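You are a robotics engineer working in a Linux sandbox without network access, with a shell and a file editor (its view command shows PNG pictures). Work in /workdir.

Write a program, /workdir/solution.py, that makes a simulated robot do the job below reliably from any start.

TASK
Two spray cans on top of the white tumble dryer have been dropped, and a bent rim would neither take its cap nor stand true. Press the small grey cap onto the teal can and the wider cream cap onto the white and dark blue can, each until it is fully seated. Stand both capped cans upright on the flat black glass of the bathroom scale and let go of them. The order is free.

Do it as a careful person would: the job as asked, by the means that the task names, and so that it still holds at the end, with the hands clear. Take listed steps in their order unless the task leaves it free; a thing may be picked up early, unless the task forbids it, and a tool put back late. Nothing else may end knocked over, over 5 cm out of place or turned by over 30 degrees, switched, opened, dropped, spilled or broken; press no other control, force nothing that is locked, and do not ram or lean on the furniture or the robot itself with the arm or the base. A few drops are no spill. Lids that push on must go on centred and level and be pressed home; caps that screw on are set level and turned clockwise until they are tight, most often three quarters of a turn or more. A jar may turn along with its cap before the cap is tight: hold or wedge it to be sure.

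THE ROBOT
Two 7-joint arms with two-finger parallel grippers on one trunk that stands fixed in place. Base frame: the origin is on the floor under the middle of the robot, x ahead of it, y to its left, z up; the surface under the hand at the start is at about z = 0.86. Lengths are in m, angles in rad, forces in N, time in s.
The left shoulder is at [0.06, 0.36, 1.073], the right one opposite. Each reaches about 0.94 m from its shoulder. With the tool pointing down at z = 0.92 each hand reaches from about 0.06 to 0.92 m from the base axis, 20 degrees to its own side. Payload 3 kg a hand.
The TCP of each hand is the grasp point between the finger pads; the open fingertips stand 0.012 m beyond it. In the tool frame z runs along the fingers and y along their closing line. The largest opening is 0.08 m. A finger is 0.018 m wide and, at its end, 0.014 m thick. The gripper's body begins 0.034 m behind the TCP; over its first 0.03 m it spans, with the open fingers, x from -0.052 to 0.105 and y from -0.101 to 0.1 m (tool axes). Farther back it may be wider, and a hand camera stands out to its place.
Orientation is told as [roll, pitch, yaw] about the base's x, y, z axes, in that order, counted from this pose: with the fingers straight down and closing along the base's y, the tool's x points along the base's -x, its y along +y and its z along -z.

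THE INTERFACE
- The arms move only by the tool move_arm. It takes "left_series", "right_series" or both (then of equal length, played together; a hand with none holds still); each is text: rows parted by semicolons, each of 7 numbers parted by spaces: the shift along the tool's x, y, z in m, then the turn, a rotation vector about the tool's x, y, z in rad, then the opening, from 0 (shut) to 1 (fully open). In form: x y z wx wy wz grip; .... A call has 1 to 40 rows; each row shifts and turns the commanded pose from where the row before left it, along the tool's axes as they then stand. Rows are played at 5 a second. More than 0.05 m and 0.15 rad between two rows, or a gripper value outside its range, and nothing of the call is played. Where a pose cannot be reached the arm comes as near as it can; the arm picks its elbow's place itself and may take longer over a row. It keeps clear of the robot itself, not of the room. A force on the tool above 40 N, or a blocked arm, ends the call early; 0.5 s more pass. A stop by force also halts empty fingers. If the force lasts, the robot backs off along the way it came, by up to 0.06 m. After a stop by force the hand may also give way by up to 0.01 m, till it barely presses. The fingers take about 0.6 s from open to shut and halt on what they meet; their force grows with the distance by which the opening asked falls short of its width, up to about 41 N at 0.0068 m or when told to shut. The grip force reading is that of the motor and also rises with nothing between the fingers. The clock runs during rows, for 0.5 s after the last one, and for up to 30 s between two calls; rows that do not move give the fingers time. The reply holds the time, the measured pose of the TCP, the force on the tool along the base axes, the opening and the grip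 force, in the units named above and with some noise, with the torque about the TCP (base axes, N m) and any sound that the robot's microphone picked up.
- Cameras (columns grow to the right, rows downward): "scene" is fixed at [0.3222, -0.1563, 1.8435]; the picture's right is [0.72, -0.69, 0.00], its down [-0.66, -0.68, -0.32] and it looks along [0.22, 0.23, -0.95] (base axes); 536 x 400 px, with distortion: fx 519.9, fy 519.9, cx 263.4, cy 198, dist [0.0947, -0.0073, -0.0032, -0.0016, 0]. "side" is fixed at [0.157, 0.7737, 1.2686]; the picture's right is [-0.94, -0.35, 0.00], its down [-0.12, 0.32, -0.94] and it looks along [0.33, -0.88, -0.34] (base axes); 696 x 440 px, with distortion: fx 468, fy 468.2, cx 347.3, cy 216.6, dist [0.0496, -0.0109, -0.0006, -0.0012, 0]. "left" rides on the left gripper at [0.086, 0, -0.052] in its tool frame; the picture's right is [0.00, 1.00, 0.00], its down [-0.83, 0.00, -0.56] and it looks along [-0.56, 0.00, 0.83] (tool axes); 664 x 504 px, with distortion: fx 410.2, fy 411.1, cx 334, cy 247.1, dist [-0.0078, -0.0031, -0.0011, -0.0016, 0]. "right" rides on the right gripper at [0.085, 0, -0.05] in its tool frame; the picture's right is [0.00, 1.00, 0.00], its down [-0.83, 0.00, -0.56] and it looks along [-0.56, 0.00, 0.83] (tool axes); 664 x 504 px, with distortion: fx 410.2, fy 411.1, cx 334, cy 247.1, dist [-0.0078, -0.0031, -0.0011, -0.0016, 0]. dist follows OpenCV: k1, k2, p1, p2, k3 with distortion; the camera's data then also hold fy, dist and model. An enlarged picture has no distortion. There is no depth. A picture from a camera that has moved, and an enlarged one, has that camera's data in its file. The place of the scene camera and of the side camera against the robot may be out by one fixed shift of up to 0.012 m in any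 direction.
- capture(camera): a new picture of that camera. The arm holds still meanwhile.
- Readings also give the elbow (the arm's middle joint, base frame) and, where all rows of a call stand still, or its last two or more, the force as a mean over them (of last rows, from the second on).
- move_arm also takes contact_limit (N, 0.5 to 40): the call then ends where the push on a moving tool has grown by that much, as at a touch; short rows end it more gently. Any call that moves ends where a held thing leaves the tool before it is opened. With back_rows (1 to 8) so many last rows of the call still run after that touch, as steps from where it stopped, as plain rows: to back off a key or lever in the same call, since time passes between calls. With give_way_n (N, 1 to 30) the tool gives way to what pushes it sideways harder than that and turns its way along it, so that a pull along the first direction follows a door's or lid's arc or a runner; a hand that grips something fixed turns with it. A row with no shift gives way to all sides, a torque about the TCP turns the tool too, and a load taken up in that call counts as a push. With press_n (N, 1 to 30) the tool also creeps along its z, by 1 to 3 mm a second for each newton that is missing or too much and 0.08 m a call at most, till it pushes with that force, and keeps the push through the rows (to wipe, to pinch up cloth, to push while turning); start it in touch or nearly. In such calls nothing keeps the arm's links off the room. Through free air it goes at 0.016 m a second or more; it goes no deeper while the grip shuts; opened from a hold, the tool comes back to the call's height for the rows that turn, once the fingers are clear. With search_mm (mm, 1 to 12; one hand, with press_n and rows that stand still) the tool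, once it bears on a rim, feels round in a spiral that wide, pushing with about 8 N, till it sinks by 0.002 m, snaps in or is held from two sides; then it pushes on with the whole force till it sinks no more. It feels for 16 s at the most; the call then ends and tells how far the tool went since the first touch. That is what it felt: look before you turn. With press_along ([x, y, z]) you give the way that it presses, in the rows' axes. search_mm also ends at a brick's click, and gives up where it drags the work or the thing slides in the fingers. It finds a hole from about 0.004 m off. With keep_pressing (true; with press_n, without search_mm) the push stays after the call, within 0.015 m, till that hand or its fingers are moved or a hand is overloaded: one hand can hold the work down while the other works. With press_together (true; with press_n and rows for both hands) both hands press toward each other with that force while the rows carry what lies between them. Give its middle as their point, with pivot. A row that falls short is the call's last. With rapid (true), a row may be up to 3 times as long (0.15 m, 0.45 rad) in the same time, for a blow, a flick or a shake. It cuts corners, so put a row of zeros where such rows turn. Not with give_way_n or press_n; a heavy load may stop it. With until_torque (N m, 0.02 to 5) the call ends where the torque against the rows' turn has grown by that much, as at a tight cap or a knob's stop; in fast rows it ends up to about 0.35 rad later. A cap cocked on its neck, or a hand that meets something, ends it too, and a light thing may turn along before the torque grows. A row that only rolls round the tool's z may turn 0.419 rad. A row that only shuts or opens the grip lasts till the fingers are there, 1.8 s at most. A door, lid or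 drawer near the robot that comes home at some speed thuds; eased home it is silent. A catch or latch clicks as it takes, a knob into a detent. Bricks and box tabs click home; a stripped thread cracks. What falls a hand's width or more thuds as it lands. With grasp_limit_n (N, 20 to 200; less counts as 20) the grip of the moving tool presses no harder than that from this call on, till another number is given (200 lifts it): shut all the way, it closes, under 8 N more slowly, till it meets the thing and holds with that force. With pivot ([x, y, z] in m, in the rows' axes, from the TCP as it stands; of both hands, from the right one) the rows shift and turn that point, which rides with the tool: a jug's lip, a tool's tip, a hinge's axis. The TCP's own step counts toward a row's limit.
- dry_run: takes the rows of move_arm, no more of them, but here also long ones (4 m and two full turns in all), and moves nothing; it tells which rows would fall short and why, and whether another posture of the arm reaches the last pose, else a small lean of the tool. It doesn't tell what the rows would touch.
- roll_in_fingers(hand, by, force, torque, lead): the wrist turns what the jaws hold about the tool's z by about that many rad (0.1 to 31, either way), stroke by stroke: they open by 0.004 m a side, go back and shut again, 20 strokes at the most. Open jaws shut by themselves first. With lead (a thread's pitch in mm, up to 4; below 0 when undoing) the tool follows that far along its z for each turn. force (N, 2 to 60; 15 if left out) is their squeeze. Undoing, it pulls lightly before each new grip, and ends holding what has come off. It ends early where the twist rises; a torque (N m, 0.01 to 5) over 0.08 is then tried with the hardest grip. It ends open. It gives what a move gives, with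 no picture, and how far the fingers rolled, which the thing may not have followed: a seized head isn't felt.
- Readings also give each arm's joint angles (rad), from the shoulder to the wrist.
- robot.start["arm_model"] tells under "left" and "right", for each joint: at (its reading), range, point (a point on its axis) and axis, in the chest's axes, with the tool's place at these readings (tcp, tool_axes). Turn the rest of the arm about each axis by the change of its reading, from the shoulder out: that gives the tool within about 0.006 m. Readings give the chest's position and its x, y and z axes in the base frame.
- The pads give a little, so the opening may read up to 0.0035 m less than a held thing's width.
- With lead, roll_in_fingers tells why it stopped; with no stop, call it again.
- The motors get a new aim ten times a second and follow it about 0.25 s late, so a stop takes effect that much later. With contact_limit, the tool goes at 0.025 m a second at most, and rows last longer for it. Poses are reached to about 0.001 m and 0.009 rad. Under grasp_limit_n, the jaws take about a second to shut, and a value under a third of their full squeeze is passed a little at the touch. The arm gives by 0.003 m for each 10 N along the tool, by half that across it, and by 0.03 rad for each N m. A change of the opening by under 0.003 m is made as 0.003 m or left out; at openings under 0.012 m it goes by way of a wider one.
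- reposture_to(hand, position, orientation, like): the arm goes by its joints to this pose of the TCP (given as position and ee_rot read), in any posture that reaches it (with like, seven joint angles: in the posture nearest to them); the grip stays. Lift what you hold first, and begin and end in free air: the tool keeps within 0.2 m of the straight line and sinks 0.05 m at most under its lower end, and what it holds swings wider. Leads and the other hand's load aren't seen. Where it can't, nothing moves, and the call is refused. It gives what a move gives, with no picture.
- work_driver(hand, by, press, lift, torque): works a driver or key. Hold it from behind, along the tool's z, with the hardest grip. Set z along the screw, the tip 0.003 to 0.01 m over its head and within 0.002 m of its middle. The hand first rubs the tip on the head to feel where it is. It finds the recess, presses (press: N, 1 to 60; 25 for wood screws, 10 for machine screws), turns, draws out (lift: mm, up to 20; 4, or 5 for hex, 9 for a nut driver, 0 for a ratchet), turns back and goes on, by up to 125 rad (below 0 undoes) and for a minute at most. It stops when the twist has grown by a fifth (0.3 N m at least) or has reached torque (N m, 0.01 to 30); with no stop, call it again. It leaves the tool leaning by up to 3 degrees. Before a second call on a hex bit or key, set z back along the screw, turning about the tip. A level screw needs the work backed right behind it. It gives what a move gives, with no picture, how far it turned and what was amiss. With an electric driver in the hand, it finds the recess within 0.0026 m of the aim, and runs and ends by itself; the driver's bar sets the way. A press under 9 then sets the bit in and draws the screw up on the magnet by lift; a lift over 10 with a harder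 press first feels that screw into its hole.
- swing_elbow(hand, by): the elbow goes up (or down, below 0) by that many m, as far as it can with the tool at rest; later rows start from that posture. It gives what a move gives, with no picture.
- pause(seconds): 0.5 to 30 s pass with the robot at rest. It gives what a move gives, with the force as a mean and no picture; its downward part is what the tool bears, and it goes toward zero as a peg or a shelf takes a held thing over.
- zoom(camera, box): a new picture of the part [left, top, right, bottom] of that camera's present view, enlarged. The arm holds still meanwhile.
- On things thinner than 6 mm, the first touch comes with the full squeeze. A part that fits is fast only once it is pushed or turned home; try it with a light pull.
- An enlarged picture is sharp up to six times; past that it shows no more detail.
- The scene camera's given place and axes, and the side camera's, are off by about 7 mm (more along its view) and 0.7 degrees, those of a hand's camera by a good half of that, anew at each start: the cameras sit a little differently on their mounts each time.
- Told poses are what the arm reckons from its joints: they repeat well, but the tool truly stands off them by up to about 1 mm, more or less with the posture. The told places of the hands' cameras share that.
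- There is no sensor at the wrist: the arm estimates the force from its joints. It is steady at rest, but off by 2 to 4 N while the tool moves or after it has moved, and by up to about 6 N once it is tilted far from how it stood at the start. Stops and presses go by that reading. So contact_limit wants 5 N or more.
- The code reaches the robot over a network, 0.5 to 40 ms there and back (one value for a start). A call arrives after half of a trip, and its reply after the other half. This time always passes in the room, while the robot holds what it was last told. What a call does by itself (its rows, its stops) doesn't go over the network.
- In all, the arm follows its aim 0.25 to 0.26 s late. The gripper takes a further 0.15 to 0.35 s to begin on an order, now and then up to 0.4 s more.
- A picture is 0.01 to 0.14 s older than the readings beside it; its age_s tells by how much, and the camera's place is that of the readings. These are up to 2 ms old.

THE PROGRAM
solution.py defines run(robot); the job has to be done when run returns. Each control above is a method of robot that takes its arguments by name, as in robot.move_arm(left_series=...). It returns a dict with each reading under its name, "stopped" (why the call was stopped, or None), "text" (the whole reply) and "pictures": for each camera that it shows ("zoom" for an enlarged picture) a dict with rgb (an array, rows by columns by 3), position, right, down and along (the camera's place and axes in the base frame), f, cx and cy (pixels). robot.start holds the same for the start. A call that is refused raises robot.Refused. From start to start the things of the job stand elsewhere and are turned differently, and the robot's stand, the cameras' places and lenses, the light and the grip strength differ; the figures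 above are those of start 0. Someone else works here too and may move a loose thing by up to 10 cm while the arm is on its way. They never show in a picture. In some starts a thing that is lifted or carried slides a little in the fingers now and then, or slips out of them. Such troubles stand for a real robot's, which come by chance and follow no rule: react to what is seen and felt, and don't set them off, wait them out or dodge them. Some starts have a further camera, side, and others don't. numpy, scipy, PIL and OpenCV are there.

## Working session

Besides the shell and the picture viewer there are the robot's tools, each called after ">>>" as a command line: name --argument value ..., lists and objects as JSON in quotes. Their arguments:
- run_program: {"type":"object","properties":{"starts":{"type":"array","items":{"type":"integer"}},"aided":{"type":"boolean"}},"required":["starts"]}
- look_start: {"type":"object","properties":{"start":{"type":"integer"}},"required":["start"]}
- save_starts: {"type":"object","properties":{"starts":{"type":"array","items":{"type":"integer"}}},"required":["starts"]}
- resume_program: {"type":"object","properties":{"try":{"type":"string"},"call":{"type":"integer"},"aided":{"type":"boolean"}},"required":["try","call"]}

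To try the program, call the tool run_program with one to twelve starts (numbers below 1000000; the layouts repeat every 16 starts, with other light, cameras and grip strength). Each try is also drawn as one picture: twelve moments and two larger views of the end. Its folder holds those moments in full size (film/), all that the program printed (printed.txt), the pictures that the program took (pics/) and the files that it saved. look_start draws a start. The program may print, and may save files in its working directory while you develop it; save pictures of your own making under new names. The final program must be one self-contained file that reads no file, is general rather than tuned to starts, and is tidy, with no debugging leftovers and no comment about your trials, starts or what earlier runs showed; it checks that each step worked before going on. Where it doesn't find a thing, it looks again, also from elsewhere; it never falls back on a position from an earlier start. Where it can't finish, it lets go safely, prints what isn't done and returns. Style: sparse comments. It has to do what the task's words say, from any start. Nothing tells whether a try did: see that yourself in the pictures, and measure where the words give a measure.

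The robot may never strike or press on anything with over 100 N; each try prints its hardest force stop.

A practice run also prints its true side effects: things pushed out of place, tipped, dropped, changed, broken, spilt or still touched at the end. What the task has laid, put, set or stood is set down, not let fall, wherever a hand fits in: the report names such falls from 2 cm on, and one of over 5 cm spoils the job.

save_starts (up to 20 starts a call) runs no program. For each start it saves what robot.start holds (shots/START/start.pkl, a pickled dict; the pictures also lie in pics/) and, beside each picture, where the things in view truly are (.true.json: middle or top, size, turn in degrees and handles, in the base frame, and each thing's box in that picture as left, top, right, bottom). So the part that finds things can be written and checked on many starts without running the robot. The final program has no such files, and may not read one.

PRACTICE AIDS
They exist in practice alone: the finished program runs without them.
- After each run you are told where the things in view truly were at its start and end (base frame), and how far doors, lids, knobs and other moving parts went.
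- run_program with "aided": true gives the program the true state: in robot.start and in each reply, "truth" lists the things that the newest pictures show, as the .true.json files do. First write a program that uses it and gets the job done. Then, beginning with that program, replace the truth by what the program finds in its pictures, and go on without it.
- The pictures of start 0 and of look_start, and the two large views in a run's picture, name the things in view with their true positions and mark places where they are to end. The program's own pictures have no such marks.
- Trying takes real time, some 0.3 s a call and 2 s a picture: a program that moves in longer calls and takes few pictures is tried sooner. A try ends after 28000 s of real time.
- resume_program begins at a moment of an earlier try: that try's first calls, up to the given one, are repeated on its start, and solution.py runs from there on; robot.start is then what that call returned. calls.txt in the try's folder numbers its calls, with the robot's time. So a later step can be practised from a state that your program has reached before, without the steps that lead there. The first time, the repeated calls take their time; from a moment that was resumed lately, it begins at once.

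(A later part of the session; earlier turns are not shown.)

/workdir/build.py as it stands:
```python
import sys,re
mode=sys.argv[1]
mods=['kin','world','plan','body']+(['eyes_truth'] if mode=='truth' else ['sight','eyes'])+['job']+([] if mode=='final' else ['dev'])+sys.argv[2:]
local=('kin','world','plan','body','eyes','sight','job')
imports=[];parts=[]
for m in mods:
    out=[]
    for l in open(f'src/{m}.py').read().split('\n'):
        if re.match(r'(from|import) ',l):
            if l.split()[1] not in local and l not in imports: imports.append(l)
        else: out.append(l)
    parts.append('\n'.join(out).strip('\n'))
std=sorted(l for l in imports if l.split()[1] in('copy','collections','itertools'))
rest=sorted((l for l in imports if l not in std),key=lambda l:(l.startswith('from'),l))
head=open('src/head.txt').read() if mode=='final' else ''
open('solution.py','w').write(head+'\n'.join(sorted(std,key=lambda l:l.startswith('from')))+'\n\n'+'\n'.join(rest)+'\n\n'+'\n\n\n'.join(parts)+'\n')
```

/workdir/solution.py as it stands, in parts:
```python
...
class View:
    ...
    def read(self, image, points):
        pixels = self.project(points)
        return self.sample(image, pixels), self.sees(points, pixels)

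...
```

```bash
cd /workdir && cat src/head.txt src/kin.py src/world.py src/body.py
```

```text
"""Presses the two caps onto their spray cans and stands both cans on the bathroom scale.

The hand cameras find the dryer, the scale, the cans and the caps by their outlines and tints. A planner picks the
hand, the grip and a clear path for each step. Each step is checked by sight, feel or sound; after a setback the
robot looks everything over and goes on from what it then sees.
"""
import numpy as np
from scipy.spatial.transform import Rotation as Rot

UP = np.array([0.0, 0.0, 1.0])
DOWN_TOOL = np.diag([-1.0, 1.0, -1.0])
HANDS = ("right", "left")


def unit(v):
    return v / (np.linalg.norm(v, axis=-1, keepdims=True) + 1e-12)


def turn(rotvec):
    return Rot.from_rotvec(rotvec).as_matrix()


def heading(yaw):
    yaw = np.asarray(yaw, float)
    return np.stack([np.cos(yaw), np.sin(yaw), 0 * yaw], -1)


def tool_axes(pose):
    """A pose is (x, y, z, yaw, lean): the fingers lean toward the yaw and close on a level line."""
    ahead, lean = heading(pose[..., 3]), pose[..., 4:5]
    return np.stack([-ahead * np.cos(lean) - UP * np.sin(lean), np.cross(UP, ahead),
                     ahead * np.sin(lean) - UP * np.cos(lean)], -1)


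def shifted(pose, shift):
    return pose + np.r_[shift, 0, 0]


def hand_balls():
    """The gripper as balls (x, y, z, radius) in the tool frame, without its fingers."""
    balls = [(0, y, -0.056, 0.024) for y in np.linspace(-0.081, 0.081, 9)]
    balls += [(0, y, -0.084, 0.029) for y in np.linspace(-0.077, 0.077, 7)]
    balls += [(x, y, -0.042, 0.009) for x in (-0.013, 0.013) for y in (-0.094, -0.03, 0, 0.03, 0.094)]
    balls += [(-0.04, y, z, 0.015) for y in (-0.007, 0.007) for z in (-0.053, -0.074)]
    balls += [(0.094, 0, -0.066, 0.021), (0.068, 0, -0.08, 0.012), (0.046, 0, -0.091, 0.012)]
    balls += [(x, y, -0.128, 0.024) for x in (-0.02, 0.02) for y in (-0.074, -0.05, 0.05, 0.074)]
    balls += [(0, 0, -0.125, 0.047), (0, 0, -0.155, 0.047)]
    return np.array(balls)


def finger_balls(gap):
    return np.array([(0, s * (gap / 2 + y), z, r) for s in (-1, 1)
                     for y, z, r in ((0.007, 0.003, 0.0105), (0.009, -0.01, 0.011), (0.018, -0.025, 0.013))])


class Arm:
    """Kinematics of one arm, for many postures at a time."""

    def __init__(self, start, hand):
        model = start["arm_model"][hand]
        chest, axes = np.array(start["chest position"]), np.array(start["chest axes"])
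        self.side = 1 if hand == "left" else -1
        self.at = np.array(model["at"])
        self.low, self.high = np.array(model["range"]).T
        self.point = np.array(model["point"]) @ axes + chest
        self.axis = unit(np.array(model["axis"]) @ axes)
        self.tcp = np.array(model["tcp"]) @ axes + chest
        self.tool = Rot.from_matrix((np.array(model["tool_axes"]) @ axes).T).as_matrix()
        self.shoulder, elbow, wrist = self.point[1], self.point[3], self.point[4]
        fore = self.axis[4] * np.sign(self.axis[4] @ (wrist - elbow))
        inner, out = -self.side * self.axis[5], self.tool[:, 2]
        across = self.tcp - wrist - out * (out @ (self.tcp - wrist))
        links = [(2, self.point[2] * k + self.shoulder * (1 - k), 0.085) for k in (0.3, 0.65)]
        links += [(2, elbow, 0.1)] + [(3, wrist - k * fore, 0.07) for k in (0.34, 0.28, 0.22)]
        links += [(4, wrist - a * fore + b * inner, r) for a, b, r in (
            (0.18, 0.04, 0.055), (0.14, 0.07, 0.045), (0.1, 0.085, 0.042), (0.055, 0.09, 0.045),
            (0, 0.08, 0.058), (0, 0.035, 0.054))]
        links += [(5, wrist + a * across + b * out, r) for a, b, r in (
            (0, 0, 0.06), (0.5, 0, 0.055), (1, 0.015, 0.052), (1, -0.025, 0.052))]
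        links += [(5, wrist + across + 0.02 * d - 0.057 * out, 0.032) for d in (inner, -inner, unit(across), -unit(across))]
        links += [(5, wrist + a * across - 0.025 * inner, r) for a, r in ((0, 0.056), (0.5, 0.042))]
        self.link = np.array([k for k, _, _ in links])
        self.centre = np.array([c for _, c, _ in links])
        self.radius = np.array([r for _, _, r in links])

    def frames(self, q):
        rots, shifts = [], []
        rot, shift = np.eye(3)[None], np.zeros((1, 3))
        for j in range(7):
            angle, k = (q[:, j] - self.at[j])[:, None, None], np.cross(np.eye(3), self.axis[j])
            step = np.eye(3) + np.sin(angle) * k + (1 - np.cos(angle)) * (k @ k)
            shift = shift + (rot @ (self.point[j] - step @ self.point[j])[..., None])[..., 0]
            rot = rot @ step
            rots.append(rot)
            shifts.append(shift)
        return np.stack(rots, 1), np.stack(shifts, 1)

    def balls(self, q):
        rots, shifts = self.frames(q)
        return (rots[:, self.link] @ self.centre[..., None])[..., 0] + shifts[:, self.link]

    def solve(self, q, poses, rounds):
        """Least joint motion from q toward the poses; gives the joints and what is missing."""
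        p, rot = poses[:, :3], tool_axes(poses)
        for _ in range(rounds):
            rots, shifts = self.frames(q)
            tcp = rots[:, 6] @ self.tcp + shifts[:, 6]
            axis = (rots @ self.axis[..., None])[..., 0]
            point = (rots @ self.point[..., None])[..., 0] + shifts
            jac = np.concatenate([np.cross(axis, tcp[:, None] - point), 0.3 * axis], 2)
            twist = 0.5 * np.cross(rots[:, 6] @ self.tool, rot, axis=1).sum(2)
            error = np.concatenate([p - tcp, 0.3 * twist], 1)
            ease = 0.15 * (np.maximum(0, self.low + 0.2 - q) - np.maximum(0, q - self.high + 0.2))
            rest = error - (ease[:, None] @ jac)[:, 0]
            gain = np.linalg.solve(jac.transpose(0, 2, 1) @ jac + 3e-4 * np.eye(6), rest[..., None])
            step = ease + (jac @ gain)[..., 0]
            step /= np.maximum(1, np.abs(step).max(1, keepdims=True) / 0.4)
            q = np.clip(q + step, self.low, self.high)
            q[:, 3] = np.maximum(q[:, 3], 0.55)
        return q, np.linalg.norm(error, axis=1)
import copy
from kin import *

# Outlines as (height, radius) from the foot up.
SHAPES = {
    "teal can": [(0, 0.027), (0.150, 0.027), (0.166, 0.0225), (0.172, 0.019), (0.172, 0.0165),
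                 (0.180, 0.0165), (0.180, 0.007), (0.199, 0.007)],
    "blue can": [(0, 0.0285), (0.162, 0.0285), (0.183, 0.016), (0.183, 0.008), (0.195, 0.008)],
    "cream cap": [(0, 0.0285), (0.052, 0.0285)],
    "grey cap": [(0, 0.019), (0.041, 0.019)],
}
CAP_OF = {"teal can": "grey cap", "blue can": "cream cap"}
CAN_OF = {cap: can for can, cap in CAP_OF.items()}
SEAT = {"teal can": 0.1724, "blue can": 0.164}
SHOULDER = {"teal can": 0.150, "blue can": 0.162}
DRYER_HALF, DRYER_HEIGHT = np.array([0.288, 0.299]), 0.85
SCALE_HALF, SCALE_HEIGHT = 0.15, 0.024
# Boxes to keep off, from the middle of the dryer's top: counter, press, wall, shelf and its bracket.
FURNITURE = np.array([
    [(-0.32, -2, -1), (0.32, -0.32, 0.04)], [(-0.32, -2, 0), (-0.09, -0.72, 0.25)],
    [(-0.14, -1.1, 0), (0.32, -0.40, 0.13)], [(0.09, -1.1, 0), (0.32, -0.41, 0.32)],
    [(0.03, -1.1, 0.3), (0.32, -0.41, 0.52)], [(0.32, -2, -1), (1, 2, 2)],
    [(0.12, -2, 0.545), (0.32, 0.19, 1.5)], [(0.16, -0.025, 0.49), (0.32, 0.005, 0.55)],
    [(0.24, -0.025, 0.43), (0.32, 0.005, 0.5)]])
FLOOR_SLACK = 0.02


def radius_of(name):
    return SHAPES[name][0][1]


def height_of(name):
    return SHAPES[name][-1][0]


def box_distance(points, low, high):
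    out = np.abs(points - (np.add(low, high) / 2).astype(points.dtype)) - (np.subtract(high, low) / 2)
    x, y, z = out[..., 0], out[..., 1], out[..., 2]
    inside = np.minimum(np.maximum(np.maximum(x, y), z), 0)
    return np.sqrt(np.maximum(x, 0) ** 2 + np.maximum(y, 0) ** 2 + np.maximum(z, 0) ** 2) + inside


def cylinder_distance(points, foot, axis, radius, length):
    offset = points - foot
    along = offset @ axis
    out = np.sqrt(np.maximum(np.einsum("...i,...i", offset, offset) - along ** 2, 0)) - radius
    along = np.abs(along - length / 2) - length / 2
    return np.hypot(np.maximum(out, 0), np.maximum(along, 0)) + np.minimum(np.maximum(out, along), 0)


class Place:
    """Where a round thing is: the middle of its foot (a cap's open end) and its axis."""

    def __init__(self, foot, axis=UP):
        self.foot, self.axis = np.array(foot, float), np.array(axis, float)

    def at(self, height):
        return self.foot + height * self.axis

    def reversed(self, name):
        return Place(self.at(height_of(name)), -self.axis)

    @property
    def upright(self):
        return self.axis[2] > 0.9

    @property
    def lying(self):
        return abs(self.axis[2]) < 0.5


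class Slab:
    """A level rectangle: the middle of its top and its turn."""

    def __init__(self, top, yaw):
        self.top, self.yaw = np.array(top, float), yaw
        self.axes = turn(yaw * UP)

    def local(self, points):
        return (points - self.top) @ self.axes

    def point(self, x, y):
        return self.top + self.axes @ (x, y, 0)


class World:
    """What is known of the room. A seated cap is part of its can."""

    def __init__(self):
        self.dryer = self.scale = None
        self.places = {}
        self.capped = set()

    def after(self, name, place):
        """The world as it would be with the thing at that place (None: lifted out)."""
        other = copy.copy(self)
        other.places = {n: p for n, p in self.places.items() if n != name}
        other.capped = set(self.capped)
        if place is not None:
            other.places[name] = place
        return other

    def after_capping(self, can):
        other = self.after(CAP_OF[can], None)
        other.capped.add(can)
        return other

    def height(self, name):
        return SEAT[name] + height_of(CAP_OF[name]) if name in self.capped else height_of(name)

    def solids(self, name):
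        if name in CAN_OF:
            return [(radius_of(name), height_of(name))]
        neck = radius_of(CAP_OF[name]) if name in self.capped else 0.017
        return [(radius_of(name), SEAT[name]), (neck, self.height(name))]

    def off_scale(self, points):
        """Level distance from the scale's edge, below 0 over the scale."""
        flat = self.scale.local(points) * (1, 1, 0)
        return box_distance(flat, (-SCALE_HALF, -SCALE_HALF, -1), (SCALE_HALF, SCALE_HALF, 1))

    def floor(self, point):
        return np.where(self.off_scale(point) < 0, self.scale.top[2], self.dryer.top[2])

    def base(self, name, points):
        """The height at which a thing would rest at these points; a cap may rest loose on its can."""
        can = self.places.get(CAN_OF.get(name))
        if can is None or not can.upright:
            return self.floor(points)
        perched = np.linalg.norm((points - can.foot)[..., :2], axis=-1) < 0.012
        return np.where(perched, can.foot[2] + SEAT[CAN_OF[name]] + 0.002, self.floor(points))

    def under(self, name, place):
        """The can that a cap at that place is on, as a tuple of one name or none."""
        return (CAN_OF[name],) if name in CAN_OF and place.foot[2] > self.dryer.top[2] + 0.1 else ()

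    def bears(self, name, foot):
        """Whether a thing can stand there, clear of the scale's and the dryer's edges."""
        margin = radius_of(name) + 0.01
        return abs(self.off_scale(foot)) > margin and (np.abs(self.dryer.local(foot)[:2]) < DRYER_HALF - margin).all()

    def on_glass(self, name):
        place = self.places[name]
        x, y, _ = self.scale.local(place.foot)
        return place.upright and -0.1 < x < 0.063 and abs(y) < 0.11

    def finished(self, can):
        return can in self.capped and can in self.places and self.on_glass(can)

    def room_gap(self, points, radii):
        """Room between balls and the furniture; the known tops below may be passed more closely."""
        local = self.dryer.local(points)
        gap = box_distance(local, (*-DRYER_HALF, -1), (*DRYER_HALF, 0))
        scale = box_distance(self.scale.local(points), (-SCALE_HALF, -SCALE_HALF, -1), (SCALE_HALF, SCALE_HALF, 0))
        gap = np.minimum(gap, scale) - radii
        gap += np.clip(2 * gap, 0, FLOOR_SLACK)
        for low, high in FURNITURE:
            gap = np.minimum(gap, box_distance(local, low, high) - radii)
        return gap

    def things_distance(self, points, skip=()):
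        distance = np.ones(points.shape[:-1])
        for name, place in self.places.items():
            if name not in skip:
                for radius, length in self.solids(name):
                    distance = np.minimum(distance, cylinder_distance(points, place.foot, place.axis, radius, length))
        return distance
from plan import *


class Trouble(Exception):
    """A step did not work out; the job goes on from what is then seen."""


class Body:
    """Moves the arms along paths and keeps track of the poses that they were told."""

    def __init__(self, robot):
        self.robot, self.reading = robot, robot.start
        self.pose = {hand: start_pose(robot.start, hand) for hand in HANDS}
        self.told = {hand: self.measured(hand) for hand in HANDS}
        self.opening = {hand: self.gap(hand) for hand in HANDS}
        self.hand = self.hold = None
        self.heard = ""

    def measured(self, hand):
        angles = self.reading[hand + "_ee_rot"]
        return np.array(self.reading[hand + "_position"]), Rot.from_euler("xyz", angles).as_matrix() @ DOWN_TOOL

    def joints(self, hand):
        return np.array(self.reading[hand + "_joint angles"])

    def gap(self, hand):
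        return self.reading[hand + "_finger_gap"]

    def note(self, reply):
        self.reading = reply
        self.heard += "".join(line for line in reply["text"].splitlines() if line.startswith("heard"))

    def adopt(self, hand, near):
        """Takes the measured pose for the told one."""
        position, axes = self.told[hand] = self.measured(hand)
        yaw = np.arctan2(-axes[0, 1], axes[1, 1])
        yaw += 2 * np.pi * np.round((near[3] - yaw) / (2 * np.pi))
        self.pose[hand] = np.r_[position, yaw, np.arctan2(axes[:, 2] @ heading(yaw), -axes[2, 2])]

    def play(self, hand, poses, **options):
        """Plays one row for each pose; gives why it was stopped, or None."""
        for first in range(0, len(poses), 40):
            part, rows = poses[first:first + 40], []
            position, axes = self.told[hand]
            for pose in part:
                goal = tool_axes(pose)
                rows.append([*(pose[:3] - position) @ axes, *Rot.from_matrix(axes.T @ goal).as_rotvec(),
                             min(1, self.opening[hand] / 0.08)])
                position, axes = pose[:3], goal
            series = "; ".join(" ".join(f"{v:.6f}" for v in row) for row in rows)
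            self.note(self.robot.move_arm(**{hand + "_series": series}, **options))
            self.pose[hand], self.told[hand] = part[-1].copy(), (position.copy(), axes)
            there = self.measured(hand)[0]
            if self.reading["stopped"] or np.linalg.norm(there - position) > 0.02:
                self.adopt(hand, part[np.argmin(np.linalg.norm(part[:, :3] - there, axis=1))])
                return self.reading["stopped"] or "fell short"
        return None

    def glide(self, hand, corners, pace, **options):
        """Goes through the corners at that many m a row, starting and ending softly."""
        fine = resample([self.pose[hand], *corners], 400)
        step = np.abs(np.diff(fine, axis=0))
        effort = np.r_[0, np.cumsum(np.maximum(np.linalg.norm(step[:, :3], axis=1) / pace,
                                               (step[:, 3] + step[:, 4]) / 0.11) + 1e-9)]
        count = int(np.ceil(effort[-1])) + (2 if effort[-1] > 0.5 else 0)
        weights = np.minimum(np.minimum(np.arange(1, count + 1), np.arange(count, 0, -1)), 3)
        weights = np.r_[weights, 3][:count] / 3
        marks = np.cumsum(weights) / weights.sum() * effort[-1]
        return self.play(hand, np.stack([np.interp(marks, effort, fine[:, k]) for k in range(5)], 1), **options)

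    def move(self, hand, corners, pace=0.03, trust=0.3):
        """A move through free air. What the arm then stands off corrects the told pose by the given share."""
        stopped = self.glide(hand, corners, pace)
        if stopped:
            raise Trouble(stopped)
        (position, axes), (there, turned) = self.told[hand], self.measured(hand)
        share = 1 if np.linalg.norm(there - position) > 0.002 else trust
        twist = Rot.from_matrix(turned @ axes.T).as_rotvec()
        self.told[hand] = position + share * (there - position), turn(share * twist) @ axes

    def feel(self, hand, goal, pace=0.002, limit=6):
        """Goes straight toward the goal; tells whether it touched something on the way."""
        stopped = self.glide(hand, [goal], pace, contact_limit=limit)
        if stopped and "force" not in stopped:
            raise Trouble(stopped)
        return bool(stopped)

    def press(self, hand, force):
        pose = self.pose[hand]
        down = -tool_axes(pose)[2]
        stopped = self.play(hand, np.tile(pose, (5, 1)), press_n=force, press_along=down.tolist())
        self.adopt(hand, pose)
        if stopped and "left the tool" in stopped:
            raise Trouble(stopped)

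    def bend(self, hand):
        """Brings an elbow that has passed the full stretch back to its usual side."""
        pose, like = self.pose[hand], self.joints(hand)
        like[3] = 2 * STRETCHED - like[3]
        self.note(self.robot.reposture_to(hand=hand, position=pose[:3].tolist(), orientation=[0, -pose[4], pose[3]],
                                          like=like.tolist()))
        self.adopt(hand, pose)

    def wait(self, seconds):
        self.note(self.robot.pause(seconds=seconds))

    def fingers(self, hand, opening):
        self.opening[hand] = opening
        self.note(self.robot.move_arm(**{hand + "_series": f"0 0 0 0 0 0 {opening / 0.08:.4f}"}, grasp_limit_n=45))
```

```bash
cd /workdir && cat src/job.py
```

```text
from body import *
from eyes import *

CAMERA, CAMERA_AXIS = np.array([0.086, 0, -0.052]), np.array([-0.56, 0, 0.83])
LOOKOUTS = [("right", (0.42, -0.1, 1.28, 0.3, -0.1)), ("left", (0.42, 0.3, 1.28, -0.3, -0.1)),
            ("right", (0.45, -0.25, 1.25, 1.4, 0)), ("left", (0.55, 0.45, 1.25, -1.5, 0.1))]
# Where a cap that lands on its can's collar is tried next: (way round, distance).
SEARCH = [(0, 0)] + [(k * np.pi / 3 + 150 * reach, reach) for reach in (0.0018, 0.0035) for k in range(6)]


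def viewpoints(pose, target, most, hold=None):
    """Poses within that distance of the given one, best first for a clear look at the target."""
    shifts = (grid((most, most / 3), (most * 2 / 3, most / 3), (most / 3, most / 3)) + most / 3 * UP) @ turn(pose[3] * UP).T
    rays = target - pose[:3] - shifts - tool_axes(pose) @ CAMERA
    ways, slant = unit(rays) @ tool_axes(pose), np.arccos(-unit(rays)[:, 2])
    balls = finger_balls(2 * radius_of(hold.name) if hold else 0.08)
    if hold:
        balls = np.r_[balls, [(*(hold.foot + h * hold.axis), radius_of(hold.name)) for h in (0.01, height_of(hold.name) - 0.01)]]
    toward = balls[:, :3] - CAMERA
    apart = (np.arccos(ways @ unit(toward).T) - 1.2 * balls[:, 3] / np.linalg.norm(toward, axis=1)).min(1)
    faults = (np.arccos(ways @ CAMERA_AXIS / 1.01) - 0.33, 0.18 - apart, 0.4 * (np.abs(slant - 0.55) - 0.3),
              np.linalg.norm(rays, axis=1) - 0.17)
    cost = np.maximum(faults, 0).sum(0) + 0.7 * np.linalg.norm(shifts, axis=1)
    return [shifted(pose, shift) for shift in shifts[np.argsort(cost)[[0, 1, 2, 4, 7, 12, 20]]]] + [pose]


def pose_for(hold, goal, near):
    """The pose close to the given one that brings the held thing to the goal."""
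    ahead = heading(near[3])
    lean = np.arctan2(-hold.axis[0], -hold.axis[2]) - np.arctan2(goal.axis @ ahead, goal.axis[2])
    pose = np.r_[0, 0, 0, near[3], (lean + np.pi) % (2 * np.pi) - np.pi]
    return shifted(pose, goal.foot - tool_axes(pose) @ hold.foot)


class Job:
    """Caps both cans and stands them on the scale, with one hand at work at a time."""

    def __init__(self, robot):
        self.robot, self.world = robot, World()
        self.planner, self.body = Planner(robot.start), Body(robot)
        self.eyes = Eyes(robot, self.body, self.planner.arms, self.world)
        self.step, self.setbacks, self.upturned = None, 0, False
        self.pressed, self.dropped = set(), set()

    def way(self, goals, **outline):
        """The corners of a clear path to the first of the goals that has one, or None."""
        body, planner = self.body, self.planner
        state = self.world, body.hand, body.joints(body.hand)
        for goal in goals:
            if body.hold:
                way = planner.carry(*state, body.hold, body.pose[body.hand], goal)
            else:
                way = planner.travel(*state, body.pose[body.hand], goal, **outline)
            if way:
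                return way[0]
        return None

    def travel(self, goals, **outline):
        way = self.way(goals, **outline)
        if way is None:
            raise Trouble("no clear path")
        self.body.move(self.body.hand, way[1:], 0.025 if self.body.hold else 0.035)

    def clear(self, corners, **outline):
        body = self.body
        path = [body.pose[body.hand], *corners]
        return self.planner.route(self.world, body.hand, body.joints(body.hand), [path], count=12, **outline)

    def rise(self, height, pace=0.015):
        self.body.move(self.body.hand, [shifted(self.body.pose[self.body.hand], height * UP)], pace, trust=1)

    def park(self):
        body, hand = self.body, self.body.hand
        if hand:
            pose, park = body.pose[hand], self.planner.park[hand]
            way = self.way([park])
            if way is None:
                way = [pose, shifted(pose, max(0, DRYER_HEIGHT + 0.28 - pose[2]) * UP), self.planner.hub[hand], park]
            body.move(hand, way[1:], 0.025 if body.hold else 0.035)
            body.hand = hand if body.hold else None

    def look_over(self):
        """With both arms parked, finds everything afresh; what is unclear is looked at from elsewhere."""
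        world, body = self.world, self.body
        for name in self.eyes.doubted:
            world.places.pop(name, None)
        unclear = self.eyes.survey([name for name in SHAPES if CAN_OF.get(name) not in world.capped
                                    and not (body.hold and body.hold.name == name)])
        for hand, pose in LOOKOUTS:
            if unclear:
                body.move(hand, [np.array(pose)])
                unclear = self.eyes.survey(unclear)
                body.move(hand, [self.planner.park[hand]])

    def begin(self):
        for hand in HANDS:
            pose, park = self.body.pose[hand], self.planner.park[hand]
            self.body.opening[hand] = 0.08
            self.body.move(hand, [np.r_[min(pose[0], 0.42), pose[1], max(pose[2], 1.22), pose[3:]], park], 0.04)

    def holds(self, name):
        width = 2 * radius_of(CAP_OF[name] if name in self.world.capped else name)
        return -0.009 < self.body.gap(self.body.hand) - width < 0.003

    def held(self):
        return held_place(self.body.hold, *self.body.measured(self.body.hand))

    def take(self, step):
        world, body, hand, name = self.world, self.body, step.hand, step.name
        hold, opening = hold_of(world, name, step.grip), opening_for(name)
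        hover = shifted(step.pick, 0.06 * UP)
        high = shifted(step.pick, max(0, DRYER_HEIGHT + 0.235 - step.pick[2]) * UP)
        body.opening[hand] = 0.08
        if min(high[2], body.pose[hand][2]) > hover[2] + 0.05:
            self.travel([high, shifted(high, -0.04 * UP), hover], opening=opening)
            self.eyes.check(hand)
        self.travel(viewpoints(hover, step.pick[:3], 0.03), opening=opening)
        self.eyes.check(hand, name)
        place, pick = world.places[name], step.pick.copy()
        if place.lying:
            pick[3] += (np.arctan2(place.axis[1], place.axis[0]) - pick[3] + np.pi / 2) % np.pi - np.pi / 2
        pick = pose_for(hold, place, pick)
        if not self.clear([shifted(pick, 0.05 * UP), pick], opening=opening, skip=(name, *world.under(name, place))):
            raise Trouble(f"no room to take the {name}")
        body.opening[hand] = opening
        body.move(hand, [shifted(pick, 0.05 * UP), shifted(pick, 0.036 * UP)], 0.015)
        self.eyes.doubted.add(name)
        if body.feel(hand, pick, 0.005, 8):
            raise Trouble(f"touched something on the way down to the {name}")
        body.fingers(hand, 0)
        if not self.holds(name):
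            raise Trouble(f"the fingers missed the {name}")
        self.eyes.doubted.discard(name)
        position, axes = body.measured(hand)
        body.hold = Hold(name, (place.foot - position) @ axes * (1, 0, 1), hold.axis)
        del world.places[name]
        if not world.under(name, place):
            self.rise(CARRY_GAP, 0.005)

    def let_go(self):
        body = self.body
        body.fingers(body.hand, opening_for(body.hold.name))
        body.hold = None
        self.rise(0.055)

    def set_down(self):
        world, body, hand, name = self.world, self.body, self.body.hand, self.body.hold.name
        if 0.8 < self.held().axis[2] < 0.996:
            body.move(hand, [pose_for(body.hold, Place(self.held().at(0.006)), body.pose[hand])], 0.005)
        place = self.held()
        lowest = min(place.foot[2], place.at(world.height(name))[2]) - place.lying * radius_of(name)
        drop = lowest - world.floor(place.foot)
        touched = drop > 0.025 and body.feel(hand, shifted(body.pose[hand], (0.02 - drop) * UP), 0.005)
        if not touched and not body.feel(hand, shifted(body.pose[hand], -0.055 * UP), 0.0015, 5):
            raise Trouble(f"the {name} did not come to rest")
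        world.places[name] = self.held().reversed(name) if self.upturned else self.held()
        self.eyes.ends[name] = 3 * world.places[name].axis
        self.let_go()

    def slid(self):
        """Looks whether the held thing has slid in the fingers, and if so follows it; gives how far it sank."""
        body, before = self.body, self.held()
        hold = self.eyes.held()
        if hold and (abs((hold.foot - body.hold.foot) @ hold.axis) > 0.0035 or hold.axis @ body.hold.axis < 0.998):
            body.hold = hold
        return before.foot[2] - self.held().foot[2]

    def shift(self, step):
        """Carries the held thing to its goal, a can in short stages just above the tops, and sets it down."""
        world, body, hand, name = self.world, self.body, step.hand, step.name
        sunk = self.slid()
        way = self.way([shifted(pose_for(body.hold, step.goal, step.put), CARRY_GAP * UP)])
        if way is None:
            raise Trouble(f"no clear path with the {name}")
        if name in CAP_OF:
            lift = 0
            for stage in np.array_split(resample(way, 60), int(path_length(way).sum() / 0.07) + 1):
                if sunk + lift > 0.006 and self.may_stand():
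                    raise Trouble(f"the {name} slid in the fingers")
                body.move(hand, stage + (0, 0, lift, 0, 0), 0.014)
                lift += self.slid()
        else:
            body.move(hand, way[1:], 0.025)
            self.slid()
        self.eyes.check(hand)
        self.set_down()
        self.eyes.check(hand, name)

    def may_stand(self):
        name, place = self.body.hold.name, self.held()
        return place.upright and place.foot[2] < DRYER_HEIGHT + 0.07 and self.world.bears(name, place.foot)

    def approach(self, step, can):
        """Measures the can and the held cap in one picture, and brings the cap just above the nozzle."""
        world, body, hand = self.world, self.body, step.hand
        self.travel(viewpoints(hover_for(world, step), world.places[can].at(0.18), 0.09, body.hold))
        body.hold = self.eyes.held(self.eyes.check(hand, can)) or body.hold
        seat = pose_for(body.hold, Place(world.places[can].at(SEAT[can])), step.put)
        above = shifted(seat, (height_of(can) - SEAT[can] + 0.022) * UP)
        if not self.clear([above, seat], hold=body.hold, skip=(can,)):
            raise Trouble(f"no room over the {can}")
        body.move(hand, [above], 0.015)
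        body.move(hand, [shifted(above, -0.008 * UP)], 0.008, trust=0.6)

    def lower(self, step, can):
        """Lowers the cap till it bears on its seat; where it lands on the collar, it is tried a little aside."""
        body, hand, goal = self.body, step.hand, Place(self.world.places[can].at(SEAT[can]))
        for angle, reach in SEARCH:
            aim = shifted(pose_for(body.hold, goal, step.put), reach * heading(step.put[3] + angle))
            if reach:
                lifted = shifted(body.pose[hand], 0.006 * UP)
                body.move(hand, [lifted, np.r_[aim[:2], lifted[2], aim[3:]]], 0.005)
            if not body.feel(hand, shifted(aim, -0.004 * UP)) and not body.feel(hand, shifted(aim, -0.02 * UP)):
                self.eyes.doubted.add(can)
                raise Trouble(f"the {step.name} did not meet the {can}")
            if self.held().foot[2] > goal.foot[2] + 0.004:
                self.slid()
            short = self.held().foot[2] - goal.foot[2]
            if short < 0.004:
                return
            if short > 0.017:
                self.upturned = step.name in self.dropped
                break
        raise Trouble(f"the {step.name} does not go on")

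    def cap(self, step):
        world, body, hand, can = self.world, self.body, step.hand, CAN_OF[step.name]
        if np.linalg.norm(self.held().foot - world.places[can].at(SEAT[can])) > 0.015:
            self.approach(step, can)
        body.heard = ""
        self.lower(step, can)
        for force in (14, 22, 30):
            if "snap" not in body.heard:
                body.press(hand, force)
        if "snap" not in body.heard:
            body.feel(hand, shifted(body.pose[hand], -0.008 * UP), 0.0005, 12)
        snapped, place = "snap" in body.heard, self.held()
        if snapped:
            world.capped.add(can)
        else:
            world.places[step.name] = place
        self.let_go()
        view = self.eyes.check(hand, can)
        if not snapped and can in self.pressed and abs(self.eyes.cap_gap(view, can)) < 0.0025:
            world.capped.add(can)
            del world.places[step.name]
        elif not snapped:
            self.pressed.add(can)
            raise Trouble(f"the {step.name} did not snap home")

    def advance(self):
        """Does the next step; tells whether there was one."""
        world, body, planner = self.world, self.body, self.planner
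        if world.dryer is None:
            return False
        if body.hold:
            step = planner.onward(world, self.step, body.hold, body.joints(body.hand), body.pose[body.hand],
                                  self.setbacks > 1 or self.upturned)
        else:
            step = planner.next_step(world, {hand: body.joints(hand) for hand in HANDS}, body.pose)
        if step is None:
            return False
        if step.hand != body.hand:
            self.park()
        self.step, body.hand = step, step.hand
        if not body.hold:
            self.setbacks, self.upturned = 0, False
            self.take(step)
        if world.under(step.name, step.goal):
            self.cap(step)
        else:
            self.shift(step)
        self.step = None
        return True

    def recover(self):
        """Gets the working hand out of whatever went wrong, and looks where everything is."""
        world, body, hand = self.world, self.body, self.body.hand
        body.wait(1)
        if hand and body.joints(hand)[3] < STRETCHED - 0.1:
            body.bend(hand)
        if body.hold and not self.holds(body.hold.name):
            name, below = body.hold.name, self.held().foot * (1, 1, 0)
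            world.places[name] = Place(below + world.floor(below) * UP)
            self.eyes.doubted.add(name)
            self.dropped.add(name)
            self.eyes.ends[name], body.hold = np.zeros(3), None
        if body.hold and body.hold.name in CAP_OF:
            self.slid()
            if not self.may_stand():
                return
            self.set_down()
        if hand and not body.hold and body.opening[hand] == 0 and body.gap(hand) > 0.004:
            body.fingers(hand, min(0.08, body.gap(hand) + 0.02))
        if hand and body.pose[hand][2] < DRYER_HEIGHT + 0.23:
            body.glide(hand, [shifted(body.pose[hand], 0.05 * UP)], 0.015)
        if hand and not body.hold:
            body.opening[hand] = 0.08
        self.park()
        self.look_over()

    def work(self):
        self.begin()
        unsure, rounds = True, 0
        while rounds < (45 if self.body.hold else 40):
            rounds += 1
            try:
                if unsure:
                    self.recover()
                idle = not self.advance()
                if idle and unsure:
                    break
                unsure = idle
            except (Trouble, self.robot.Refused) as trouble:
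                print("Setback:", trouble)
                self.planner.failed += [self.step] if self.step else []
                self.setbacks, unsure = self.setbacks + 1, True
        self.finish()

    def finish(self):
        world, body = self.world, self.body
        try:
            if body.hold and world.bears(body.hold.name, self.held().foot):
                self.set_down()
            self.park()
        except (Trouble, self.robot.Refused) as trouble:
            print("Setback:", trouble)
        for can, cap in CAP_OF.items():
            if can not in world.capped:
                print(f"Not done: the {cap} is not on the {can}.")
            if can not in world.places or not world.on_glass(can):
                print(f"Not done: the {can} does not stand on the scale.")


def run(robot):
    Job(robot).work()
```

```bash
cd /workdir && cat src/eyes.py src/dev.py rep.py
```

```text
from body import *
from sight import *

BALL = unit(np.delete(grid((1, 1), (1, 1), (1, 1)), 13, 0))
SURE = 1.4
DISPLAY = np.array([(0.084, -0.036, 0), (0.118, -0.036, 0), (0.118, 0.036, 0), (0.084, 0.036, 0)])


class Eyes:
    """Keeps the world up to date from the pictures of the two hand cameras."""

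    def __init__(self, robot, body, arms, world):
        self.robot, self.body, self.arms, self.world = robot, body, arms, world
        self.mounts, self.doubted, self.alarms = {}, set(), 0
        # The evidence for the way from each cap's open end to its top.
        self.ends = {cap: 3 * UP for cap in CAN_OF}

    def capture(self, hand):
        return self.robot.capture(camera=hand)["pictures"][hand]

    def view(self, hand, picture):
        """The picture as seen from the camera's true place, with what the fingers and the other arm hide."""
        body, other = self.body, HANDS[hand == "right"]
        view, (position, axes) = View(picture), body.measured(hand)
        view.position, view.axes = position + axes @ self.mounts[hand][0], axes @ self.mounts[hand][1]
        solids = finger_solids(position, axes, body.gap(hand))
        (position, axes), tool = body.measured(other), np.r_[hand_balls(), finger_balls(body.gap(other))]
        centres = np.r_[self.arms[other].balls(body.joints(other)[None])[0], position + tool[:, :3] @ axes.T]
        solids += [centre + radius * BALL for centre, radius in zip(centres, np.r_[self.arms[other].radius, tool[:, 3]])]
        view.open = view.range = view.behind(solids)
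        return view

    def cover(self, views, name=None):
        """Lets all things but that one hide what is behind them."""
        places, body = dict(self.world.places), self.body
        if body.hold:
            places[body.hold.name] = held_place(body.hold, *body.measured(body.hand))
        solids = [solid for other, place in places.items() if other != name for solid in solids_of(self.world, other, place)]
        for view in views:
            view.range = view.behind(solids)

    def tinted(self, views):
        """Those of the views that show enough of the white top to judge colours."""
        world = self.world
        top = world.dryer.top + grid((0.27, 0.012), (0.28, 0.012), (0, 1)) @ world.dryer.axes.T
        self.cover(views)
        for view in views:
            view.balance(top[world.off_scale(top) > 0.02])
            display = view.project(world.scale.top + DISPLAY @ world.scale.axes.T).clip(-5000, 5000)
            for image in view.likeness.values():
                cv2.fillConvexPoly(image, display.astype(np.int32), 0)
        return [view for view in views if view.likeness]

    def find_room(self, pictures):
        """Finds the scale and the dryer, and by them and the open fingers how the cameras truly sit."""
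        world, tools = self.world, [self.body.measured(hand) for hand in HANDS]
        self.mounts = {hand: find_mount(picture, *tool) for hand, picture, tool in zip(HANDS, pictures, tools)}
        views = [self.view(hand, picture) for hand, picture in zip(HANDS, pictures)]
        scale, dark = find_scale(views)
        for view in views:
            view.range = view.behind([scale.top + rectangle(SCALE_HALF + 0.01)[0] @ scale.axes.T])
        dryer, white = find_slab(views, DRYER_HALF, DRYER_HEIGHT, False, [(0.24, 0.02), (0.3, 0.02), (0.3, 0.06)])
        if min(dark, white) < CLOSE_FIT:
            return False
        world.dryer, world.scale = dryer, scale
        self.cover(views)
        twists = square_up(views, [position for position, _ in tools], world)
        for hand, picture, tool, view, twist in zip(HANDS, pictures, tools, views, twists):
            right, down, along = (twist @ view.axes).T
            place = tool[0] + twist @ (view.position - tool[0])
            self.mounts[hand] = find_mount(dict(picture, position=place, right=right, down=down, along=along), *tool)
        middle = np.r_[DISPLAY * (0.2, 0.6, 0) + (0.08, 0, 0), DISPLAY * (0.2, 0.2, 0) + (0.08, 0, 0)]
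        sides = [Slab(world.scale.top, world.scale.yaw + k * np.pi / 2) for k in range(4)]
        world.scale = max(sides, key=lambda side: min(shade([view], side.top + middle @ side.axes.T) for view in views))
        return True

    def scale_moved(self, views, enough=1):
        """Follows the scale if it shows elsewhere; a fit that good at its known place spares the search."""
        world, (edge, along) = self.world, rectangle(SCALE_HALF)
        self.cover(views)
        there = np.r_[world.scale.top[:2], world.scale.yaw] + grid((0.008, 0.004), (0.008, 0.004), (0, 1))
        old = agreement(views, *laid(there, world.scale.top[2], edge, along), 0.003).max()
        if old > enough:
            return False
        scale, fit = find_scale(views)
        shown = sum(view.read(view.white, scale.top + edge @ scale.axes.T)[1].mean() for view in views)
        if fit < max(old + 0.08, CLOSE_FIT) or shown < 0.55:
            return False
        turned = (scale.yaw - world.scale.yaw + np.pi / 4) % (np.pi / 2) - np.pi / 4
        moved = np.linalg.norm(scale.top - world.scale.top) + SCALE_HALF * abs(turned) > 0.015
        if moved:
            world.scale = Slab(scale.top, world.scale.yaw + turned)
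        return moved

    def sought(self, views, name, stances=(1, 0), least=1):
        """Where the views show a thing (at its known place, if they can), or None."""
        world = self.world
        if name in CAN_OF:
            views = [view for view in views if view.glare < 0.4 + min(other.glare for other in views)]
        self.cover(views, name)
        if name in world.places:
            place, fit, plain = spot(views, world, name, world.places[name])
            if plain > 1 or fit > 0.2:
                return place
        guesses = [hunt(views, world, name, stance) for stance in stances]
        if name in self.doubted and CAN_OF.get(name) in world.places:
            guesses.append(world.places[CAN_OF[name]])
        place, _, plain = max((spot(views, world, name, guess) for guess in guesses),
                              key=lambda found: found[2] * (0.7 if found[0].lying else 1))
        return place if plain > least else None

    def enlarged(self, hand, view, middle):
        """An enlarged view of the surroundings of a point, or None where the given view does not show it."""
        pixel, half = view.project(middle), np.array([0.06, 0.046]) * view.focal / view.distance(middle)
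        if not view.sees(middle, pixel):
            return None
        box = np.clip(np.r_[pixel - half, pixel + half], 0, np.tile(view.size, 2) - 1)
        return self.view(hand, self.robot.zoom(camera=hand, box=box.astype(int).tolist())["pictures"]["zoom"])

    def studied(self, views, name, place):
        """A cap's place from enlarged views, which also tell its open end from its top; None if it is not there."""
        middle = place.at(height_of(name) / 2)
        self.cover(views, name)
        close = [view for view in (self.enlarged(*pair, middle) for pair in zip(HANDS, views)) if view]
        self.cover(close, name)
        found = [found for found in (study(view, self.world, name, middle) for view in close) if found[1] > ENLARGED_FIT]
        if not found:
            return None
        place = max(found, key=lambda found: found[1])[0]
        self.ends[name] = self.ends[name] + sum(vote for _, _, vote in found)
        return place if self.ends[name] @ place.axis >= 0 else place.reversed(name)

    def survey(self, names):
        """Looks for these things with both cameras; gives the names of those that need another look."""
        world, pictures = self.world, [self.capture(hand) for hand in HANDS]
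        if world.dryer is None and not self.find_room(pictures):
            return names
        views = [self.view(hand, picture) for hand, picture in zip(HANDS, pictures)]
        self.scale_moved(views)
        tinted, unclear = self.tinted(views), []
        for name in names:
            fallen = name in CAN_OF and name in self.doubted
            place = self.sought(tinted, name, least=0.3 if fallen else 1) if tinted else None
            if place and (fallen or (name in CAN_OF and not place.upright)):
                place = self.studied(views, name, place)
            if place:
                world.places[name] = place
            if not place or (name in CAN_OF and self.ends[name] @ place.axis < SURE):
                unclear.append(name)
        return unclear

    def check(self, hand, name=None):
        """Looks from close by: measures that thing's place, and raises Trouble if anything is not where it was."""
        world = self.world
        views = [self.view(camera, self.capture(camera)) for camera in sorted(HANDS, key=lambda camera: camera != hand)]
        if name:
            self.cover(views, name)
            lowest = 0.13 * (name in CAP_OF and world.places[name].upright)
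            place, fit = fit_near(views[:1], world, name, world.places[name],
                                  [(0.02, 0.002), (0.0018, 0.0006), (0.0004, 0.0002)], lowest)
            if fit < CLOSE_FIT:
                self.doubted.add(name)
                raise Trouble(f"the {name} is not where it was")
            world.places[name] = place
            self.doubted.discard(name)
        tinted = self.tinted(views)
        if self.alarms < 4 and tinted:
            moved = ["scale"] if self.scale_moved(views, 0.33) else []
            for other, known in list(world.places.items()):
                place = self.sought(tinted, other, (1,), 1.3) if other != name and known.upright else None
                if place and 0.015 < np.linalg.norm((place.foot - known.foot)[:2]) < 0.15:
                    world.places[other] = place
                    moved.append(other)
            if moved:
                self.alarms += 1
                raise Trouble(f"the {moved[0]} has moved")
        return views[0]

    def held(self, view=None):
        """How the held thing now sits in the fingers, or None where that cannot be made out."""
        body = self.body
        view = view or self.view(body.hand, self.capture(body.hand))
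        self.cover([view], body.hold.name)
        hold, fit = fit_held(view, self.world, body.hold, *body.measured(body.hand), body.gap(body.hand))
        return hold if fit > 0.15 else None

    def cap_gap(self, view, can):
        """How far above its seat the cap on a standing can is seen; infinite where no cap shows."""
        place = self.world.places[can]
        self.cover([view], can)
        best, fit = search(lambda trials, slack: edge_fit([view], RIMS[CAP_OF[can]], place.at(SEAT[can]) + trials[:, ::-1], UP, slack),
                           (0.005, 0, 0), [(0.008, 0.0005)] + [(0.001, 0.0005)] * 2)
        return best[0] if fit > CLOSE_FIT else np.inf
import pickle as _pk, cv2 as _cv, traceback as _tb, time as _time, builtins as _bi
NAMES={'air freshener bottle':'teal can','air freshener can':'blue can','air freshener cap':'grey cap','lid':'cream cap'}
INV={v:k for k,v in NAMES.items()}
_F=open('trace.txt','w')
def print(*a,file=None,**k):
    if file is None: _bi.print(*[str(x)[:70] for x in a])
    _bi.print(*a,file=_F,flush=True)
class _Spy:
    def __init__(s,robot):
        s.r=robot; s.start=robot.start; s.Refused=robot.Refused; s.last=robot.start; s.log=[]; s.tag=''; s.truth={}; s.f=_F; s.n=0; s.job=None
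        s.merge(robot.start)
    def merge(s,rep):
        for t in rep.get('truth') or []: s.truth[t['name']]=t
    def __getattr__(s,name):
        fn=getattr(s.r,name)
        def call(**kw):
            rep=fn(**kw); s.n+=1; s.merge(rep)
            where='/'.join(f.name for f in _tb.extract_stack()[-8:-1] if f.name not in('play','glide','work','run','_run','<module>','advance','<listcomp>','<genexpr>','capture','wrapped','main'))
            if 'left_position' in rep and name not in('capture','zoom'):
                s.last=rep; h='left' if 'left_series' in kw or kw.get('hand')=='left' else 'right'
                extra=[x[:90] for x in rep['text'].split('\n') if not x.startswith(('left_','right_','chest','time_s','stops so')) and 'joints allow' not in x]
                print(s.n,where,h[0],rep['time_s'],rep[h+'_position'],np.round(rep[h+'_ee_rot'],2).tolist(),'F',rep[h+'_force'],'g',rep[h+'_finger_gap'],rep[h+'_grasp_force'],extra or '',file=s.f)
            for c,p in rep.get('pictures',{}).items():
                j=s.job; p=dict(p); p['png']=_cv.imencode('.png',p.pop('rgb'))[1]
                s.log.append(dict(v=2,n=s.n,cam=kw.get('camera'),kind=c,tag=s.tag or where,pic=p,reading={k:v for k,v in s.last.items() if k.startswith(('left_','right_','time'))},truth={k:dict(v) for k,v in s.truth.items()},now=[t['name'] for t in rep.get('truth') or []],
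                    hand=j.body.hand,hold=tuple(j.body.hold) if j.body.hold else None,capped=set(j.world.capped),places={k:(v.foot,v.axis) for k,v in j.world.places.items()},mounts=dict(j.eyes.mounts),doubted=set(j.eyes.doubted),
                    dryer=j.world.dryer and (j.world.dryer.top,j.world.dryer.yaw),scale=j.world.scale and (j.world.scale.top,j.world.scale.yaw)))
            return rep
        return call
def run(robot):
    spy=_Spy(robot); t=_time.process_time()
    def err(n,place):
        t=spy.truth.get(INV[n]); c=place.at(height_of(n)/2)
        return '%s %s%s'%(n,c.round(3).tolist(),'' if place.upright else place.axis.round(1).tolist())+(' e%s t%d'%((1000*(c-t['centre'])).round(1).tolist(),t['tilt']) if t else '')
    def wrap(o,name,after):
        f=getattr(o,name)
        def wrapped(*a,**k):
            r=f(*a,**k); print('   ',name.upper(),after(r,*a),file=spy.f); return r
        setattr(o,name,wrapped)
    try:
        job=spy.job=Job(spy); w=job.world
        say=lambda st,*a:st and (st.name,st.hand,round(np.degrees(st.grip)),st.pick.round(3).tolist(),st.put.round(3).tolist(),round(st.cost,1))
        wrap(job.planner,'next_step',say); wrap(job.planner,'onward',say)
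        wrap(job.eyes,'survey',lambda r,names:('missing',r,w.scale and w.scale.top.round(3).tolist(),[err(n,w.places[n]) for n in names if n not in r]))
        wrap(job.eyes,'check',lambda r,hand,name=None:name and err(name,w.places[name]))
        wrap(job.eyes,'held',lambda r,*a:r and (err(r.name,held_place(r,*job.body.measured(job.body.hand))),'d',(1000*(r.foot-job.body.hold.foot)).round(1).tolist(),'tip',round(float(np.cross(job.body.hold.axis,r.axis)[1]),3)))
        if '_harness' in globals(): _harness(job,spy)
        job.work()
    finally:
        start={k:v for k,v in robot.start.items() if k!='pictures'}
        _pk.dump(dict(start=start,log=spy.log),open('log.pkl','wb'))
        print('cpu %.0f s'%(_time.process_time()-t),file=spy.f)
import sys,re,glob
# short report: python rep.py 015 [v]
for r in sorted(glob.glob(f'runs/{sys.argv[1]}*')):
    try: L=open(r+'/trace.txt').read().split('\n')
    except OSError: print(r,'no trace'); continue
    o=[];worst=0;touch=0
    for l in L:
        if l.startswith(('    NEXT_STEP (','    ONWARD (')):
            m=re.match(r"\s+(\w)\w+ \('(\w)\w+ (\w+)', '(\w)\w+', (-?\d+)",l); o.append(('' if m[1]=='N' else '>>')+m[2]+m[3]+':'+m[4]+m[5])
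        elif l.startswith(('Setback','Not done')): o.append('['+l.replace('Setback: ','')[:70]+']')
        elif 'heard' in l: o.append('*'+re.search(r"heard: (\w+)",l)[1]+(re.search(r"F \[[^]]*, (-?\d+)",l)[1] if 'snap' in l else ''))
        elif l.startswith('    SURVEY') and "'missing', []" not in l: o.append('miss'+re.search(r"'missing', (\[[^]]*\])",l)[1])
        elif l.startswith('    HELD'):
            m=re.search(r"'d', \[([^]]*)\]",l)
            if not m: o.append('held?')
            elif max(abs(float(v)) for v in m[1].split(','))>3: o.append('slid['+m[1]+']')
        if ' lower/move' in l or 'cap/lower/move' in l: o.append('retry')
        if l.startswith(('    CHECK','    HELD')):
            m=re.search(r" e\[([^]]*)\]",l)
            if m: worst=max(worst,*[abs(float(v)) for v in m[1].split(',')[:2]])
    print(r[5:],' '.join(o),'| err',worst,L[-2])
```

```bash
cd /workdir && rm -rf src_v4 && cp -r src src_v4 && python build.py dev && python -c "import ast;ast.parse(open('solution.py').read())" && wc -l solution.py && df -h . | tail -1
```

```text
1777 solution.py
/dev/vda        252G  7.3G   74G   9% /
```

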